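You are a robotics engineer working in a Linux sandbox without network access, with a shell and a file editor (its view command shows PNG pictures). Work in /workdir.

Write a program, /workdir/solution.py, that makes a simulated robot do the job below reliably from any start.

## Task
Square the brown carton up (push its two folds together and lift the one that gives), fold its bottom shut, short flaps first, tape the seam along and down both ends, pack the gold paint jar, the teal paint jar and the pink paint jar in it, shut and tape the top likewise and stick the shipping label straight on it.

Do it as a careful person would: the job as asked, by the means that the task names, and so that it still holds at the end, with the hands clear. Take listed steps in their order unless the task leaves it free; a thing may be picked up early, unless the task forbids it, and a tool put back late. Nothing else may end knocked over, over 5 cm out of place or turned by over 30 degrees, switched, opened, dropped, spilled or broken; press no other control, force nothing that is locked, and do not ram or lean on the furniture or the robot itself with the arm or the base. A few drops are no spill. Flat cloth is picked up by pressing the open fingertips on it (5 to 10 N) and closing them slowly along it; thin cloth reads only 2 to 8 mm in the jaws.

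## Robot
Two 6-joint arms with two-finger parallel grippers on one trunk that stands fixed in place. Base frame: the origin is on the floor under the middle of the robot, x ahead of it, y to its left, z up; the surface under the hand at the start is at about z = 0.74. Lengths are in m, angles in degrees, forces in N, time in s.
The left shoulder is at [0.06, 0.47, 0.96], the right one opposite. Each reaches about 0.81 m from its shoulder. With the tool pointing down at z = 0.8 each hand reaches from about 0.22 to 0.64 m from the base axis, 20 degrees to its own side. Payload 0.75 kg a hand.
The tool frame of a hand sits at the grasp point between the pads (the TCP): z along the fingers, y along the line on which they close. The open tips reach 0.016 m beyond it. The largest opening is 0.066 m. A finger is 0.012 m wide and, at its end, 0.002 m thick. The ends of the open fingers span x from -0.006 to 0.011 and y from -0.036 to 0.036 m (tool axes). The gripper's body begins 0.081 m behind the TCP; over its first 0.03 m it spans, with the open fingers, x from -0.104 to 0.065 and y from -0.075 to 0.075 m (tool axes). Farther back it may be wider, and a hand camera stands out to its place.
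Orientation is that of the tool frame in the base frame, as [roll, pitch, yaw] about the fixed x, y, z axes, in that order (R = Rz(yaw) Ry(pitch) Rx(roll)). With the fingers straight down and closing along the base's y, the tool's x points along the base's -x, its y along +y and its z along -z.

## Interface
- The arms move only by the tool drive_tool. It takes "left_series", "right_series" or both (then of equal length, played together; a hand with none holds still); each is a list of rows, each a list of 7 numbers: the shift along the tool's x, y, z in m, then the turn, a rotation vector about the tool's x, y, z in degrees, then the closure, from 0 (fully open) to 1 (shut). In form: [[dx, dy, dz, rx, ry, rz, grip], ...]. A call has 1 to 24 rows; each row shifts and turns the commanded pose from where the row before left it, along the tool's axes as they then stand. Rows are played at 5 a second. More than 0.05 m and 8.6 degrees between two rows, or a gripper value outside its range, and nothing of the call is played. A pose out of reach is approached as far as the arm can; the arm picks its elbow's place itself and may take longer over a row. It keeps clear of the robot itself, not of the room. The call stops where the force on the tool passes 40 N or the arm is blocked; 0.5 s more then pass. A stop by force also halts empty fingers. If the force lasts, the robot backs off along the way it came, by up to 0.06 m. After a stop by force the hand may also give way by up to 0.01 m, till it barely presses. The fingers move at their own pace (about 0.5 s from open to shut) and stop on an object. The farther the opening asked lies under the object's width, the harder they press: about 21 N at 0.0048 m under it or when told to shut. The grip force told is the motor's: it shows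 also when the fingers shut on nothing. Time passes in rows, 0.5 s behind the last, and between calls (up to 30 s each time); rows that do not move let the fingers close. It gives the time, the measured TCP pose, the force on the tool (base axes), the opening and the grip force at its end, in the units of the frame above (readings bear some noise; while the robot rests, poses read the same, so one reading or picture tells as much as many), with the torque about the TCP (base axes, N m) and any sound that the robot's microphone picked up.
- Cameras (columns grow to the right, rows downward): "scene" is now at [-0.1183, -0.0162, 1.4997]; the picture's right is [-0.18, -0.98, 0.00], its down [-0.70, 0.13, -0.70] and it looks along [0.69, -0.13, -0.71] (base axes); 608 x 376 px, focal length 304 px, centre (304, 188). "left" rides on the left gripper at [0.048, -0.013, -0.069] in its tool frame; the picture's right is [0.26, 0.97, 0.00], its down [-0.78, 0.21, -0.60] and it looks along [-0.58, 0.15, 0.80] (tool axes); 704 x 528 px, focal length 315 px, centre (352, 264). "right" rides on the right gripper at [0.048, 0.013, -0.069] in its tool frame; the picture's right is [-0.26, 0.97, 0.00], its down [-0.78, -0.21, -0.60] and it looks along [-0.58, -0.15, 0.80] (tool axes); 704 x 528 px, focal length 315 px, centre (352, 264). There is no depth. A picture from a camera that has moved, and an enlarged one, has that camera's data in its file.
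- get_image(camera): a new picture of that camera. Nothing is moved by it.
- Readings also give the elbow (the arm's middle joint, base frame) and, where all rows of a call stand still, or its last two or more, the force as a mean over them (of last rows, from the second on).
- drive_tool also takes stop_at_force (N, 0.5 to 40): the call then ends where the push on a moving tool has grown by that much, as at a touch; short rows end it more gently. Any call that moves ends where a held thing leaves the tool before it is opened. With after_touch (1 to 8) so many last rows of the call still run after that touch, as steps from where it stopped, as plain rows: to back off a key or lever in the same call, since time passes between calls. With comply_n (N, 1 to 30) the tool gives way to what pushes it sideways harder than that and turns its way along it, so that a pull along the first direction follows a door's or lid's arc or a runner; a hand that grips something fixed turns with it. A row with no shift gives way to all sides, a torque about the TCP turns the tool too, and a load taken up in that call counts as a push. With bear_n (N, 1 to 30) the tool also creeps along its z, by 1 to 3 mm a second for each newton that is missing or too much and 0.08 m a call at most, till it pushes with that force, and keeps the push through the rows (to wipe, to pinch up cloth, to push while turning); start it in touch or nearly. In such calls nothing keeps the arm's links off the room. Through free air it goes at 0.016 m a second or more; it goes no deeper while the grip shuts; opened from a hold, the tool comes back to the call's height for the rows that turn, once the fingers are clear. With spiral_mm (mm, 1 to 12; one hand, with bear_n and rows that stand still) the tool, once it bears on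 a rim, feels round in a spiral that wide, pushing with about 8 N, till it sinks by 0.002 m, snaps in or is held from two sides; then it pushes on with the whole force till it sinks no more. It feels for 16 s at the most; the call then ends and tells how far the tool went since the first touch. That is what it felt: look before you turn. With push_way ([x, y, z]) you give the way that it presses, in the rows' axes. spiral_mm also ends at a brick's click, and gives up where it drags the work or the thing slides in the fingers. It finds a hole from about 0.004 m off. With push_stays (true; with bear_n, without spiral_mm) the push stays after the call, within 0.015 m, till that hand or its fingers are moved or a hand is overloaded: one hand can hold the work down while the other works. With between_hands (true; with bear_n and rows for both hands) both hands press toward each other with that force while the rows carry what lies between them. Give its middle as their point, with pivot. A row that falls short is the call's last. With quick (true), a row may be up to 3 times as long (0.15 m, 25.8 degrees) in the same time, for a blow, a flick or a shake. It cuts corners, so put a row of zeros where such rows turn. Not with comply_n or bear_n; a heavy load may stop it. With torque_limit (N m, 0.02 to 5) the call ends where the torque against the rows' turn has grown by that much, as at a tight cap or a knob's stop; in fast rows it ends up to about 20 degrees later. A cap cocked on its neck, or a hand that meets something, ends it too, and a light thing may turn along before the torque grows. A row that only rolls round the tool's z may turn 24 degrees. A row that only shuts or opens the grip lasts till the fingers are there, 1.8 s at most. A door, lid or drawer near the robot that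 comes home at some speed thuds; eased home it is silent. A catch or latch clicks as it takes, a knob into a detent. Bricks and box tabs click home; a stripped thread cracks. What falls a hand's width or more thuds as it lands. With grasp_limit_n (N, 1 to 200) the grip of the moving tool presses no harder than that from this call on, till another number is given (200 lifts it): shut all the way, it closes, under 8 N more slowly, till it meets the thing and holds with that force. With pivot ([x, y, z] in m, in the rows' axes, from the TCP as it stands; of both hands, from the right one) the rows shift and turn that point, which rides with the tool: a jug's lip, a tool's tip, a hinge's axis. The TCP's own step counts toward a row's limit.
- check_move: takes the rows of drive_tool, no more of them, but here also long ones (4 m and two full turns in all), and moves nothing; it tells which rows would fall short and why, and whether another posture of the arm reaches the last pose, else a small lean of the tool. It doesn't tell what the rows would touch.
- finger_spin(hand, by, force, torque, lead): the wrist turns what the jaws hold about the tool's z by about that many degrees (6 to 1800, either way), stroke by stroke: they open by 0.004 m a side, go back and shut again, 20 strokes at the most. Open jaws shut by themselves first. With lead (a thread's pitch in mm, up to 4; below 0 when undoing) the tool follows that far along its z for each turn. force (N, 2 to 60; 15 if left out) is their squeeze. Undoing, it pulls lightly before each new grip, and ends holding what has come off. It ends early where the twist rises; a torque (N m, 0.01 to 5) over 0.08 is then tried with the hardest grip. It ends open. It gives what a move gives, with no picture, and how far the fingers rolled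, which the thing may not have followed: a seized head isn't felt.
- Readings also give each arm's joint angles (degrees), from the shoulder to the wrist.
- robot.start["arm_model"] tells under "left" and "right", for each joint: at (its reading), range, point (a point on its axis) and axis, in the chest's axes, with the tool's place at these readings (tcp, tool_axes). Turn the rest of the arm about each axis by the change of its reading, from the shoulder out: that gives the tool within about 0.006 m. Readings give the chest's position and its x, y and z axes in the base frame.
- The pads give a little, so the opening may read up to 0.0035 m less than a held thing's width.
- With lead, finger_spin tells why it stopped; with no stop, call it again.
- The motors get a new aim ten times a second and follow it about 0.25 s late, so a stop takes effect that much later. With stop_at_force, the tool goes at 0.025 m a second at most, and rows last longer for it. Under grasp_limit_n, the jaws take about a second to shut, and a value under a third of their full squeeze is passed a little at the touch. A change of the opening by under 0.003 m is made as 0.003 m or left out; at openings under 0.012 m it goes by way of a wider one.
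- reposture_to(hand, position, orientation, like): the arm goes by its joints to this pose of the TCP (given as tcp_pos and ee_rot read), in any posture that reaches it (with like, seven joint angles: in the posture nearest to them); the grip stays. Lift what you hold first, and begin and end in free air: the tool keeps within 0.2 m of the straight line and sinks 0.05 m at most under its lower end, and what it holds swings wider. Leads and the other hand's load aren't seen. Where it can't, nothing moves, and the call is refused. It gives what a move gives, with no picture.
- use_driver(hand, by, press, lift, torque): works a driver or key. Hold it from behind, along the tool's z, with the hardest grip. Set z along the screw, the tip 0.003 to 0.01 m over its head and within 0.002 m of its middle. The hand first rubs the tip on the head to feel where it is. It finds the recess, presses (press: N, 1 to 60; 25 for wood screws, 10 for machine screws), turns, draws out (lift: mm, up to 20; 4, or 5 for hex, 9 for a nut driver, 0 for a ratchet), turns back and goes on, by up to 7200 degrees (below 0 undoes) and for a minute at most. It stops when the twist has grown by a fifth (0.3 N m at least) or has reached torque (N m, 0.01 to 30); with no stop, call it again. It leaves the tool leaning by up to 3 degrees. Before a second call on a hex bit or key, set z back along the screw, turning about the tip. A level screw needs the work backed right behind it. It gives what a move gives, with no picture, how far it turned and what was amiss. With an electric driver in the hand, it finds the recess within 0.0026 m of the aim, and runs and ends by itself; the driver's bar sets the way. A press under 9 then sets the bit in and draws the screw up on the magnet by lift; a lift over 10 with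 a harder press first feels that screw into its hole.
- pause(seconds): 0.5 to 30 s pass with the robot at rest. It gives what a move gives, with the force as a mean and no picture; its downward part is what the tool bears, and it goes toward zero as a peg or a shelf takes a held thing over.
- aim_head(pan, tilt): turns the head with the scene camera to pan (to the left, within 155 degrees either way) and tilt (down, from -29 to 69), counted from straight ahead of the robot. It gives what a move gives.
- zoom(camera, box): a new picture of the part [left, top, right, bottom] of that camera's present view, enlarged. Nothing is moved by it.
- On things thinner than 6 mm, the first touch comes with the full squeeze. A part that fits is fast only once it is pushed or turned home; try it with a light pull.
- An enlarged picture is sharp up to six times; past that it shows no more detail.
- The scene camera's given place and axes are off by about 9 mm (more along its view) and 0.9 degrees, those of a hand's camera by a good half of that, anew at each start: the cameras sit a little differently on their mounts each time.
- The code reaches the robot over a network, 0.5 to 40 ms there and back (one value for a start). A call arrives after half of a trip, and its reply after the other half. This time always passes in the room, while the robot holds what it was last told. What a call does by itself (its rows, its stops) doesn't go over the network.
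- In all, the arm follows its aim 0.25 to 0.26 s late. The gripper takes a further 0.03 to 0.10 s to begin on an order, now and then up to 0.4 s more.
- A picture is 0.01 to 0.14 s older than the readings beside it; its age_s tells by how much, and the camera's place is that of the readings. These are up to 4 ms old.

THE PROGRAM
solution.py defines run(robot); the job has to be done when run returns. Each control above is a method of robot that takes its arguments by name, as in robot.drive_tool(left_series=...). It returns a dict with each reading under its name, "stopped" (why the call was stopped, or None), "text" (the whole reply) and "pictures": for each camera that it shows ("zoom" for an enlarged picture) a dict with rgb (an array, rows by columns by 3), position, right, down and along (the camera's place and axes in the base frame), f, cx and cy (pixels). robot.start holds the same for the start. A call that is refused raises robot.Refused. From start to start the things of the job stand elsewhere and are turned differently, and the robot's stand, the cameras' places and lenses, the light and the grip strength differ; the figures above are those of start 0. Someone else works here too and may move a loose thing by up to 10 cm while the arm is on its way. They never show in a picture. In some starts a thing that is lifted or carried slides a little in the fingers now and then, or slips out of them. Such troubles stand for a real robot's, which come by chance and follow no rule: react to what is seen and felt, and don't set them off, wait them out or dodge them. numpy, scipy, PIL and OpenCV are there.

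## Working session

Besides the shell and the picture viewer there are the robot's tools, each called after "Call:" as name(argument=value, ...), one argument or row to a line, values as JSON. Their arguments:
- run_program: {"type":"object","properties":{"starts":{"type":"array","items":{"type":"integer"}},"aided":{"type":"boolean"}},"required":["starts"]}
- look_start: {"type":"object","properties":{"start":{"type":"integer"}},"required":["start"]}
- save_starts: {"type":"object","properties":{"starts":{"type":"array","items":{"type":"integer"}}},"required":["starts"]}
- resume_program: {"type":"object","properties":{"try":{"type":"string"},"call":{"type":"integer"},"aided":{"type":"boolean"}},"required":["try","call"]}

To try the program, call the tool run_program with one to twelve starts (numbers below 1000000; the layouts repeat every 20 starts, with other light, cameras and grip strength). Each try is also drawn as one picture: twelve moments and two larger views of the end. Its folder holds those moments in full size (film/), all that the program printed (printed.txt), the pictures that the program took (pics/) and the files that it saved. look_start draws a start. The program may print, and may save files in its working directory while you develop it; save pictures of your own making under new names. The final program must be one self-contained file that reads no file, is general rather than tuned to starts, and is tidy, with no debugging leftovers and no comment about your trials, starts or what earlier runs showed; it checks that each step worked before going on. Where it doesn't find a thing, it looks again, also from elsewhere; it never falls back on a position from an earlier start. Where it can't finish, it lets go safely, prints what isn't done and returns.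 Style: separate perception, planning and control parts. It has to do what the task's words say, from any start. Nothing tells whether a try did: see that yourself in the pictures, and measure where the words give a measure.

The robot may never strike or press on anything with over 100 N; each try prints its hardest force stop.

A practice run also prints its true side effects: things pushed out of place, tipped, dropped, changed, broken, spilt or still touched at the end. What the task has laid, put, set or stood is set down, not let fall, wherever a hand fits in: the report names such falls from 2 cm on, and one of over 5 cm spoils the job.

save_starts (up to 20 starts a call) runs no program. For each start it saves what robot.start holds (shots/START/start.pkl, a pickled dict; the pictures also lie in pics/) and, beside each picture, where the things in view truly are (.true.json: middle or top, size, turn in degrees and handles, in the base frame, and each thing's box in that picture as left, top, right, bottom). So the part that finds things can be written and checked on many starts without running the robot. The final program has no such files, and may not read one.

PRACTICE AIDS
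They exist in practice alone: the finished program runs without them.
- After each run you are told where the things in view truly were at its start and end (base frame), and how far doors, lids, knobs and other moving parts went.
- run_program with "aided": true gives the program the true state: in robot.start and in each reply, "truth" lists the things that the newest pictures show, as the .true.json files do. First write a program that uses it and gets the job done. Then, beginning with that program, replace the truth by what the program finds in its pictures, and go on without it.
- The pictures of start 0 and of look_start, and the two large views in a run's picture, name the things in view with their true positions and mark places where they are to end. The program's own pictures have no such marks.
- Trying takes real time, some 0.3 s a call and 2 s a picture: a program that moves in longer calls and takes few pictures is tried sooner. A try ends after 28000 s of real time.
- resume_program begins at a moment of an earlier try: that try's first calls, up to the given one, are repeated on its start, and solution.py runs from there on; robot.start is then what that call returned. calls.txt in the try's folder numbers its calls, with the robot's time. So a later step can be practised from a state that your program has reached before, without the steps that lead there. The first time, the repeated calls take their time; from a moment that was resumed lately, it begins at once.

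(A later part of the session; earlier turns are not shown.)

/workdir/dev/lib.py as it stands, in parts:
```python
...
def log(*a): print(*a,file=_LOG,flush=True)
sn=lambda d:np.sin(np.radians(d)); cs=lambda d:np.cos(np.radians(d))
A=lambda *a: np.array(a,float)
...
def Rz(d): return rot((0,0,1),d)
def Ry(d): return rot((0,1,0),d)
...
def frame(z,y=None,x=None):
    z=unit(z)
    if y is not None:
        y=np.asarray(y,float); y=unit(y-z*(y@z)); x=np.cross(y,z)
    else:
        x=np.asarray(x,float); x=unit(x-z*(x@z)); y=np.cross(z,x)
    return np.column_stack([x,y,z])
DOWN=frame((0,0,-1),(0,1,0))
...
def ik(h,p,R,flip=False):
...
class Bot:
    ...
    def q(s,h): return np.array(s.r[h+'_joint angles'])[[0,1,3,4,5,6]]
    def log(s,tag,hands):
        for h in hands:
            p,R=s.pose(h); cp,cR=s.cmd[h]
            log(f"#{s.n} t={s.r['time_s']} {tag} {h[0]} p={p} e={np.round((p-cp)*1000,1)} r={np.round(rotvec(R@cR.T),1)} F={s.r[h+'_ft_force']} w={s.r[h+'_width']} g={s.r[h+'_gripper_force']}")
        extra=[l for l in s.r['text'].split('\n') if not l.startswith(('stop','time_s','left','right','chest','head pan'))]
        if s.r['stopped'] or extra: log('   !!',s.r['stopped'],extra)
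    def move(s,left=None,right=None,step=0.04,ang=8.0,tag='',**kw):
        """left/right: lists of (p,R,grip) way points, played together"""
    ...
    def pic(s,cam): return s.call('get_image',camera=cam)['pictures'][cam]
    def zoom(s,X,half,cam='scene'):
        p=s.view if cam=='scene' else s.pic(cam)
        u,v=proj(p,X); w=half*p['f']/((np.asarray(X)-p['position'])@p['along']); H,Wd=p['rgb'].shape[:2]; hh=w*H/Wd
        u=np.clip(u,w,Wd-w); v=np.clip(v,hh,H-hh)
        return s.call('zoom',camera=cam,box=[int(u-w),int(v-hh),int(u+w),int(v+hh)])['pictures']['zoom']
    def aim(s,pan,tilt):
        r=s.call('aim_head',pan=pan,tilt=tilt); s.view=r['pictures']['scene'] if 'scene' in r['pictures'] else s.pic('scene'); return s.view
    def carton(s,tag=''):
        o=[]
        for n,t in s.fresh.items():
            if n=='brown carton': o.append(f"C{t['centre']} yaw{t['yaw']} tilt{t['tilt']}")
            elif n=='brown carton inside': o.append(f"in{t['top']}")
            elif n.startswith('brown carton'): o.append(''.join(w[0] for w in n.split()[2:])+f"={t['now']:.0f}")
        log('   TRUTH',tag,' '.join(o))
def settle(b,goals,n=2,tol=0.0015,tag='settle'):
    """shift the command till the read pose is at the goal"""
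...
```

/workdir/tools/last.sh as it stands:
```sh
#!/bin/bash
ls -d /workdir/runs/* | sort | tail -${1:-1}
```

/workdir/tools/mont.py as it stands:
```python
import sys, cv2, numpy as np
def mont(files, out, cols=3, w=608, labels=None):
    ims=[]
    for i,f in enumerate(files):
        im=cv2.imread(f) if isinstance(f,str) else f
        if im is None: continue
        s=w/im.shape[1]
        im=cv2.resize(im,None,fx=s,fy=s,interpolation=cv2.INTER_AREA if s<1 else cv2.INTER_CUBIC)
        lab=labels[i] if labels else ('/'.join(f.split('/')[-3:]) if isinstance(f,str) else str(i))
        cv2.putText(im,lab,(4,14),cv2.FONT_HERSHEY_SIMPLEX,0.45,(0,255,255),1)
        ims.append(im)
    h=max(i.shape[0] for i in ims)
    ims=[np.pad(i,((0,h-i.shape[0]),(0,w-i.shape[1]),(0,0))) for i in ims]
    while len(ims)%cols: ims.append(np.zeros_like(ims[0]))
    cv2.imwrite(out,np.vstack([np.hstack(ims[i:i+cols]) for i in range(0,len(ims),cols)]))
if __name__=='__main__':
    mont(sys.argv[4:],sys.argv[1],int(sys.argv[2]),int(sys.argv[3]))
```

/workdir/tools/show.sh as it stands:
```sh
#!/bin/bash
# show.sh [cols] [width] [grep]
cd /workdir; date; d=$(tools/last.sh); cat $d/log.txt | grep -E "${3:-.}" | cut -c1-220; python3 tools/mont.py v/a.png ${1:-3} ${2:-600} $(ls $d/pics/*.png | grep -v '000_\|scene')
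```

Call:
run_program(
  starts=[13],
  aided=true,
)

```text
start 13: the program ran to its end; ended at 39 s after 27 calls; force stops 0; side effects: none; picture: runs/012_start13/film.png
truly, at the start (base frame, m): brown carton middle [0.478, -0.125, 0.742], turned -90.0 degrees; gold paint jar middle [0.353, 0.177, 0.772], turned 94.0 degrees; brown carton inside top [0.436, -0.125, 0.818], turned -90.0 degrees; teal paint jar middle [0.439, 0.2, 0.772], turned -26.0 degrees; pink paint jar middle [0.432, 0.059, 0.772], turned 178.0 degrees; shipping label middle [0.62, 0.13, 0.815], turned -90.0 degrees; brown carton left bottom flap middle [0.396, -0.09, 0.748], turned to 0.0 degrees (shut 90.0, open 0.0); brown carton front bottom flap middle [0.392, -0.125, 0.742], turned to 0.0 degrees (shut 90.0, open 0.0); brown carton left wall middle [0.478, -0.09, 0.748], turned to 2.0 degrees (shut 90.0, open 0.0); brown carton back bottom flap middle [0.392, -0.275, 0.751], turned to 0.0 degrees (shut 90.0, open 0.0); brown carton back wall middle [0.478, -0.275, 0.751], turned to 178.0 degrees (shut 90.0, open 0.0); brown carton left top flap middle [0.56, -0.09, 0.748], turned to 0.0 degrees (shut 90.0, open 0.0); brown carton front top flap middle [0.564, -0.125, 0.742], turned to 0.0 degrees (shut 90.0, open 0.0); purple t-shirt middle [0.449, 0.353, 0.761], its own corners (two of the hem, then the upper outer ends) [[0.406, 0.345, 0.745], [0.392, 0.372, 0.742], [0.435, 0.308, 0.741], [0.392, 0.426, 0.741]], the middle of its top edge [0.488, 0.342, 0.746], 27% lying open; brown carton back top flap middle [0.564, -0.275, 0.751], turned to 0.0 degrees (shut 90.0, open 0.0); label feeder middle [0.646, 0.13, 0.777], turned -90.0 degrees
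truly, at the end (base frame, m): 
truly, parts that move: brown carton left bottom flap turns from 90 (shut) to 0 (open) degrees: 0 at the start, 0 to 0 on the way, 0 at the end; brown carton front bottom flap turns from 90 (shut) to 0 (open) degrees: 0 at the start, 0 to 0 on the way, 0 at the end; brown carton left wall turns from 90 (shut) to 0 (open) degrees: 2 at the start, 2 to 2 on the way, 2 at the end; brown carton back bottom flap turns from 90 (shut) to 0 (open) degrees: 0 at the start, 0 to 0 on the way, 0 at the end; brown carton back wall turns from 90 (shut) to 0 (open) degrees: 178 at the start, 178 to 178 on the way, 178 at the end; brown carton left top flap turns from 90 (shut) to 0 (open) degrees: 0 at the start, 0 to 0 on the way, 0 at the end; brown carton front top flap turns from 90 (shut) to 0 (open) degrees: 0 at the start, 0 to 0 on the way, 0 at the end; brown carton back top flap turns from 90 (shut) to 0 (open) degrees: 0 at the start, 0 to 0 on the way, 0 at the end
```

```bash
/workdir/tools/show.sh 2 600 | cut -c1-160
```

```text
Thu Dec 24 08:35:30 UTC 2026
#1 t=1.8  l p=[0.3028 0.3493 1.0985] e=[ 2.8 -0.7 -1.5] r=[-0.2  0.3  0.3] F=[8.0, -4.3, 4.3] w=0.0661 g=0.1
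#1 t=1.8  r p=[ 0.3023 -0.3267  1.099 ] e=[ 2.3  3.3 -1. ] r=[0.3 0.1 0.1] F=[6.9, 4.8, 4.0] w=0.0661 g=0.0
[ -9.6956  29.6669 110.462   -0.      39.8711 -19.6956]
#4 t=5.7  r p=[ 0.4497 -0.533   0.8243] e=[2.4 3.2 3.3] r=[ 0.9 -0.5 -0.3] F=[2.5, -0.3, 3.7] w=0.0661 g=0.0
#5 t=6.5 settle r p=[ 0.4471 -0.5348  0.8191] e=[2.2 4.5 1.4] r=[ 1.2 -0.6  0. ] F=[2.1, -1.3, 3.4] w=0.0661 g=0.3
#6 t=7.7  r p=[ 0.4486 -0.5335  0.7589] e=[3.7 5.8 1.2] r=[ 1.  -0.3  0. ] F=[2.7, -0.2, 3.0] w=0.0661 g=0.1
#7 t=9.2  r p=[ 0.4476 -0.5342  0.7577] e=[2.7 5.1 0. ] r=[ 0.9 -0.5 -0.2] F=[0.2, 0.1, 5.9] w=0.0199 g=32.9
   no gun
#9 t=10.6  r p=[ 0.4382 -0.5333  0.781 ] e=[ -6.7   6.  -16.7] r=[1.3 2.1 0.1] F=[4.4, -0.8, -10.1] w=0.0199 g=33.2
   no gun
#10 t=11.7  r p=[ 0.4374 -0.5336  0.8373] e=[ -7.5   5.7 -20.4] r=[1.6 2.2 0.2] F=[-0.9, 1.0, -10.7] w=0.0199 g=32.9
   no gun
   no gun
#12 t=17.3  r p=[ 0.4388 -0.5343  0.8391] e=[ -6.1   5.  -18.6] r=[1.6 2.  0.1] F=[1.6, 0.3, -9.8] w=0.0199 g=33.0
#13 t=18.8  r p=[ 0.4482 -0.5361  0.7617] e=[3.3 3.2 4. ] r=[ 1.  -0.7 -0.1] F=[1.2, -1.0, 6.0] w=0.0196 g=33.3
#14 t=20.3  r p=[ 0.447  -0.5357  0.759 ] e=[2.1 3.6 1.3] r=[ 1.1 -0.4 -0.1] F=[-2.8, 0.6, 2.7] w=0.0661 g=0.0
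   no gun
#15 t=21.6  r p=[ 0.4427 -0.535   0.8919] e=[ -2.2   4.3 -15.8] r=[1.6 1.7 0.1] F=[-0.6, 1.1, -6.1] w=0.0661 g=0.1
[ -15.6248   24.9733  130.3671  102.6116   12.8021 -125.48  ]
#16 t=23.5  r p=[ 0.4564 -0.5314  0.826 ] e=[3.2 3.7 5. ] r=[ 1.1 -0.5  0.4] F=[2.2, -1.6, 1.8] w=0.0661 g=0.1
#17 t=24.2 settle r p=[ 0.4537 -0.5336  0.8193] e=[3.7 5.3 3.3] r=[ 1.5 -0.9  0.3] F=[2.2, -0.1, 2.9] w=0.0661 g=0.1
#18 t=25.4  r p=[ 0.4511 -0.5345  0.7582] e=[1.1 4.4 2.2] r=[ 0.7 -0.3  0.1] F=[-3.7, 2.3, 6.7] w=0.0661 g=0.0
#19 t=26.9  r p=[ 0.4522 -0.5328  0.7579] e=[2.2 6.1 1.9] r=[ 1.1 -0.6  0.5] F=[-3.7, 3.5, 4.9] w=0.0216 g=33.3
   no gun
#21 t=28.2  r p=[ 0.4461 -0.5335  0.7807] e=[ -3.9   5.4 -15.3] r=[ 1.3  1.7 -0. ] F=[7.5, -2.2, -11.0] w=0.0216 g=33.1
   no gun
#22 t=29.3  r p=[ 0.4416 -0.5331  0.8367] e=[ -8.4   5.8 -19.3] r=[1.7 2.3 0.2] F=[0.3, 1.2, -10.1] w=0.0216 g=32.7
   no gun
   no gun
#24 t=34.9  r p=[ 0.4428 -0.5339  0.8388] e=[ -7.2   5.  -17.2] r=[1.6 2.2 0.4] F=[2.6, 0.2, -10.9] w=0.0216 g=32.8
#25 t=36.4  r p=[ 0.4502 -0.5357  0.7584] e=[0.2 3.2 2.4] r=[ 0.8 -0.3 -0. ] F=[-5.0, 0.9, 8.0] w=0.0216 g=32.7
#26 t=38.1  r p=[ 0.4513 -0.5387  0.758 ] e=[1.3 0.2 2. ] r=[ 0.6 -0.6 -0.8] F=[-5.1, -4.4, 7.1] w=0.0655 g=0.1
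   no gun
#27 t=39.4  r p=[ 0.4475 -0.5346  0.893 ] e=[ -2.5   4.3 -13. ] r=[1.7 1.3 0.1] F=[-0.7, 1.2, -6.0] w=0.0661 g=0.2
```

View /workdir/v/a.png

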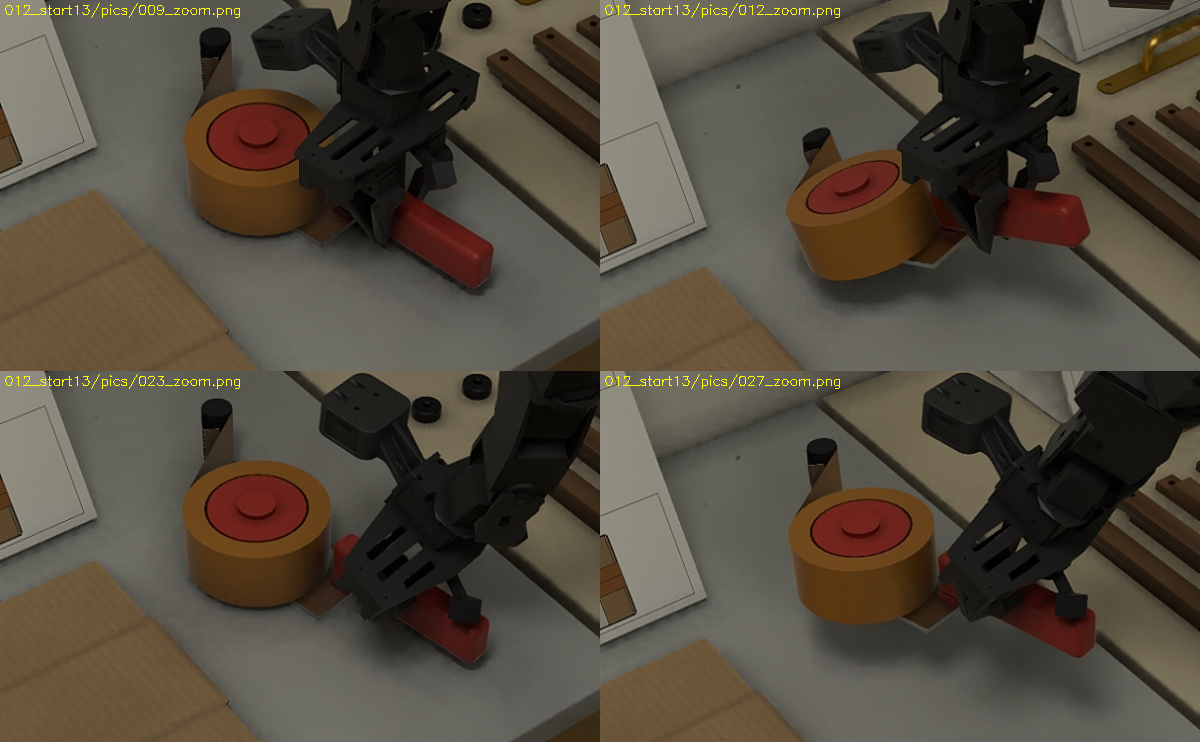

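```bash
cd /workdir
cat > dev/x.py <<'E'
def run(robot):
    b=Bot(robot)
    b.move(left=(A(.3,.35,1.1),DOWN,0),right=(A(.3,-.33,1.1),DOWN,0))
    b.aim(-35,45)
    pitch=30
    g=b.T['red tape gun']
    c=np.array(g['centre']); Y=Rz(g['yaw'])
    RG=frame((sn(pitch),0,-cs(pitch)),y=(0,1,0)); pG=A(-0.06-.1415,-0.019+.0505,-0.008)
    R=Y@RG; p=c+Y@A(-0.06,-0.019,-0.008)
    b.move(right=[(p+A(0,0,.15),R,0),(p+A(0,0,.06),R,0)]); settle(b,{'right':(p+A(0,0,.06),R)},1)
    b.move(right=(b.cmd['right'][0]-A(0,0,.06),R,0),step=0.02)
    b.move(right=[(None,None,1)]*3)
    b.move(right=(p+A(0,0,.3),R,1),step=0.02); log(list(b.fresh))
    G0=np.column_stack([(0,0,-1),(1,0,0),(0,-1,0)])
    def tool(roller,lean):  # lean>0: handle toward the robot
        G=Ry(-lean)@G0
        return (np.asarray(roller)+G@pG,G@RG,1)
    w=tool((.5,-.27,.88),15); log(ik('right',*w[:2]))
    b.move(right=w,step=0.02,ang=4); log(b.q('right'))
    b.aim(-15,40)
    b.zoom((.48,-.27,.95),0.3)
    b.move(right=tool((.53,-.27,.80),15),step=0.02)
    for z in (.775,.765,.755):
        b.move(right=tool((.53,-.27,z),15),step=0.005)
    b.zoom((.5,-.27,.78),0.15); b.carton()
    for x in (.50,.47,.44):
        b.move(right=tool((x,-.27,.755),15),step=0.006); b.carton()
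    b.zoom((.48,-.27,.78),0.15); b.pic('right')
    b.move(right=tool((.42,-.27,.8),15),step=0.006); b.carton()
    b.zoom((.48,-.27,.78),0.15)
    for z in (.82,.84,.86):
        b.move(right=tool((.44,-.27,z),0),step=0.006); b.carton()
    b.zoom((.48,-.27,.78),0.15); b.pic('right')
E
cat dev/lib.py dev/x.py > solution.py
```

```text
(no output)
```

Call:
run_program(
  starts=[13],
  aided=true,
)

```text
start 13: the program ran to its end; ended at 39 s after 30 calls; force stops 0; side effects: order gun is still touched; picture: runs/013_start13/film.png
truly, at the start (base frame, m): brown carton middle [0.478, -0.125, 0.742], turned -90.0 degrees; gold paint jar middle [0.353, 0.177, 0.772], turned 94.0 degrees; brown carton inside top [0.436, -0.125, 0.818], turned -90.0 degrees; teal paint jar middle [0.439, 0.2, 0.772], turned -26.0 degrees; pink paint jar middle [0.432, 0.059, 0.772], turned 178.0 degrees; shipping label middle [0.62, 0.13, 0.815], turned -90.0 degrees; brown carton left bottom flap middle [0.396, -0.09, 0.748], turned to 0.0 degrees (shut 90.0, open 0.0); brown carton front bottom flap middle [0.392, -0.125, 0.742], turned to 0.0 degrees (shut 90.0, open 0.0); brown carton left wall middle [0.478, -0.09, 0.748], turned to 2.0 degrees (shut 90.0, open 0.0); brown carton back bottom flap middle [0.392, -0.275, 0.751], turned to 0.0 degrees (shut 90.0, open 0.0); brown carton back wall middle [0.478, -0.275, 0.751], turned to 178.0 degrees (shut 90.0, open 0.0); brown carton left top flap middle [0.56, -0.09, 0.748], turned to 0.0 degrees (shut 90.0, open 0.0); brown carton front top flap middle [0.564, -0.125, 0.742], turned to 0.0 degrees (shut 90.0, open 0.0); purple t-shirt middle [0.449, 0.353, 0.761], its own corners (two of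 the hem, then the upper outer ends) [[0.406, 0.345, 0.745], [0.392, 0.372, 0.742], [0.435, 0.308, 0.741], [0.392, 0.426, 0.741]], the middle of its top edge [0.488, 0.342, 0.746], 27% lying open; brown carton back top flap middle [0.564, -0.275, 0.751], turned to 0.0 degrees (shut 90.0, open 0.0); label feeder middle [0.646, 0.13, 0.777], turned -90.0 degrees
truly, at the end (base frame, m): brown carton middle [0.478, -0.125, 0.742], turned -90.0 degrees; gold paint jar middle [0.353, 0.177, 0.772], turned 94.0 degrees; brown carton inside top [0.436, -0.125, 0.818], turned -90.0 degrees; teal paint jar middle [0.439, 0.2, 0.772], turned -26.0 degrees; pink paint jar middle [0.432, 0.059, 0.772], turned 178.0 degrees; shipping label middle [0.62, 0.13, 0.815], turned -90.0 degrees; red tape gun middle [0.487, -0.273, 0.981], turned 172.0 degrees; brown carton back wall middle [0.478, -0.275, 0.751], turned to 178.0 degrees (shut 90.0, open 0.0); brown carton back bottom flap middle [0.392, -0.275, 0.751], turned to 0.0 degrees (shut 90.0, open 0.0); brown carton back top flap middle [0.564, -0.275, 0.751], turned to 0.0 degrees (shut 90.0, open 0.0); brown carton front bottom flap middle [0.392, -0.125, 0.742], turned to -0.0 degrees (shut 90.0, open 0.0); brown carton left wall middle [0.478, -0.09, 0.748], turned to 2.0 degrees (shut 90.0, open 0.0); brown carton front top flap middle [0.564, -0.125, 0.742], turned to 0.0 degrees (shut 90.0, open 0.0); brown carton left bottom flap middle [0.396, -0.09, 0.748], turned to 0.0 degrees (shut 90.0, open 0.0); carton leaflet middle [0.747, -0.2, 0.873], turned -90.0 degrees; brown carton left top flap middle [0.56, -0.09, 0.748], turned to 0.0 degrees (shut 90.0, open 0.0)
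truly, parts that move: brown carton left bottom flap turns from 90 (shut) to 0 (open) degrees: 0 at the start, 0 to 0 on the way, 0 at the end; brown carton front bottom flap turns from 90 (shut) to 0 (open) degrees: 0 at the start, 0 to 0 on the way, -0 at the end; brown carton left wall turns from 90 (shut) to 0 (open) degrees: 2 at the start, 2 to 2 on the way, 2 at the end; brown carton back bottom flap turns from 90 (shut) to 0 (open) degrees: 0 at the start, 0 to 0 on the way, 0 at the end; brown carton back wall turns from 90 (shut) to 0 (open) degrees: 178 at the start, 178 to 178 on the way, 178 at the end; brown carton left top flap turns from 90 (shut) to 0 (open) degrees: 0 at the start, 0 to 0 on the way, 0 at the end; brown carton front top flap turns from 90 (shut) to 0 (open) degrees: 0 at the start, 0 to 0 on the way, 0 at the end; brown carton back top flap turns from 90 (shut) to 0 (open) degrees: 0 at the start, 0 to 0 on the way, 0 at the end
```

```bash
/workdir/tools/show.sh 3 600 | cut -c1-160
```

```text
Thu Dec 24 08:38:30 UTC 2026
#1 t=1.8  l p=[0.303  0.349  1.0983] e=[ 3.  -1.  -1.7] r=[-0.   0.4  0.1] F=[8.1, -4.3, 4.3] w=0.0661 g=0.1
#1 t=1.8  r p=[ 0.3023 -0.3266  1.0986] e=[ 2.3  3.4 -1.4] r=[ 0.3 -0.  -0. ] F=[6.8, 4.8, 3.9] w=0.0661 g=0.0
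#4 t=5.7  r p=[ 0.4566 -0.5305  0.8241] e=[3.4 4.6 3.1] r=[ 1.1 -0.6  0.4] F=[1.6, -0.5, 2.3] w=0.0661 g=0.0
#5 t=6.7 settle r p=[ 0.4525 -0.5344  0.8195] e=[2.7 5.4 1.6] r=[ 1.4 -0.6 -0. ] F=[-0.7, 0.0, 2.5] w=0.0661 g=0.1
#6 t=7.8  r p=[ 0.4523 -0.5343  0.7584] e=[2.5 5.5 0.5] r=[ 0.5 -0.3  0.2] F=[-3.9, 1.1, 5.7] w=0.0661 g=0.1
#7 t=9.1  r p=[ 0.4527 -0.5338  0.7582] e=[2.9 6.  0.3] r=[ 1.  -0.4  0. ] F=[-1.4, 1.7, 4.4] w=0.0218 g=33.3
#8 t=12.8  r p=[ 0.451  -0.5363  1.0403] e=[ -2.2  -1.2 -20.7] r=[1.7 2.6 0.3] F=[1.9, -0.6, -10.5] w=0.0216 g=32.9
[]
[ 5.1045  8.1815 95.142  63.5987 71.8381 67.2967]
#9 t=18.3  r p=[ 0.4723 -0.3217  1.0793] e=[-1.  -5.1  0.9] r=[-0.1  0.3  0. ] F=[1.0, -0.5, -0.1] w=0.0216 g=33.0
#10 t=20.1  r p=[ 0.4789 -0.2683  1.0823] e=[ 0.6 -6.3 -0.5] r=[-0.2  0.4  0. ] F=[1.5, -1.9, -0.4] w=0.0216 g=32.9
[ 4.2  8.4 94.9 63.3 72.9 67.2]
#14 t=22.8  r p=[ 0.5063 -0.2656  1.0034] e=[-2.  -3.6  0.6] r=[ 0.1  0.8 -0.1] F=[2.2, -0.1, 0.1] w=0.0216 g=33.1
#15 t=24.3  r p=[ 0.5081 -0.2651  0.979 ] e=[-0.2 -3.1  1.2] r=[ 0.1  0.8 -0.2] F=[2.8, -1.7, 0.6] w=0.0216 g=33.0
#16 t=25.3  r p=[ 0.5077 -0.2648  0.9694] e=[-0.6 -2.8  1.6] r=[ 0.2  0.8 -0.1] F=[1.6, -0.5, 0.1] w=0.0216 g=33.7
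#17 t=26.2  r p=[ 0.5094 -0.2642  0.966 ] e=[ 1.1 -2.2  8.2] r=[ 0.8  0.3 -0.3] F=[1.6, -2.2, 4.4] w=0.0216 g=33.0
   TRUTH  C[0.478, -0.125, 0.746] yaw-90.0 tilt2 in[0.436, -0.128, 0.822] bw=178 btf=0 bbf=0 ftf=0 lw=2 ltf=0 fbf=-0 lbf=0
#19 t=27.7  r p=[ 0.4831 -0.2642  0.9643] e=[ 4.8 -2.2  6.5] r=[ 1.5 -0.7 -0.2] F=[9.5, -1.0, 6.4] w=0.0216 g=33.5
   TRUTH  C[0.478, -0.125, 0.746] yaw-90.0 tilt2 in[0.436, -0.128, 0.822] bw=178 btf=0 bbf=0 ftf=0 lw=2 fbf=-0 ltf=0 lbf=0
#20 t=29.2  r p=[ 0.4529 -0.2637  0.9637] e=[ 4.6 -1.7  5.9] r=[ 1.4 -0.7 -0.2] F=[9.9, -0.4, 4.9] w=0.0216 g=33.0
   TRUTH  C[0.478, -0.125, 0.746] yaw-90.0 tilt2 in[0.436, -0.128, 0.822] bw=178 bbf=0 btf=0 fbf=-0 lw=2 lbf=0 ftf=0 ltf=0
#21 t=30.7  r p=[ 0.4236 -0.2632  0.9637] e=[ 5.3 -1.2  5.9] r=[ 1.3 -0.6 -0.1] F=[9.3, -0.2, 3.6] w=0.0216 g=32.8
   TRUTH  C[0.478, -0.125, 0.746] yaw-90.0 tilt2 in[0.436, -0.128, 0.822] bbf=0 bw=178 btf=0 fbf=-0 lbf=0 lw=2 ftf=0 ltf=0
#24 t=33.1  r p=[ 0.4008 -0.2648  0.9929] e=[ 2.5 -2.8 -9.9] r=[ 0.1  1.9 -0.6] F=[8.9, 1.0, -7.5] w=0.0216 g=32.3
   TRUTH  C[0.478, -0.125, 0.742] yaw-90.0 tilt0 in[0.436, -0.125, 0.818] bbf=0 bw=178 fbf=-0 btf=0 lbf=0 lw=2 ftf=0 ltf=0
#26 t=36.2  r p=[ 0.4683 -0.2645  1.0181] e=[-3.2 -2.5 -3.4] r=[ 0.1  0.4 -0.1] F=[-11.2, 0.8, -5.4] w=0.0216 g=33.4
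   TRUTH  C[0.478, -0.125, 0.742] yaw-90.0 tilt0 in[0.436, -0.125, 0.818] bw=178 bbf=0 btf=0 fbf=-0 lw=2 ftf=0 lbf=0 ltf=0
#27 t=37.6  r p=[ 0.4705 -0.2647  1.028 ] e=[ -1.   -2.7 -13.5] r=[ 0.1  1.7 -0.2] F=[-5.1, 0.2, -8.3] w=0.0216 g=32.8
   TRUTH  C[0.478, -0.125, 0.742] yaw-90.0 tilt0 in[0.436, -0.125, 0.818] bw=178 bbf=0 btf=0 fbf=-0 lw=2 ftf=0 lbf=0 ltf=0
#28 t=38.9  r p=[ 0.473  -0.2649  1.0404] e=[  1.5  -2.9 -21.1] r=[ 0.   2.9 -0.3] F=[0.3, 1.2, -10.5] w=0.0216 g=33.0
   TRUTH  C[0.478, -0.125, 0.742] yaw-90.0 tilt0 in[0.436, -0.125, 0.818] bw=178 bbf=0 btf=0 fbf=-0 lw=2 ftf=0 lbf=0 ltf=0
```

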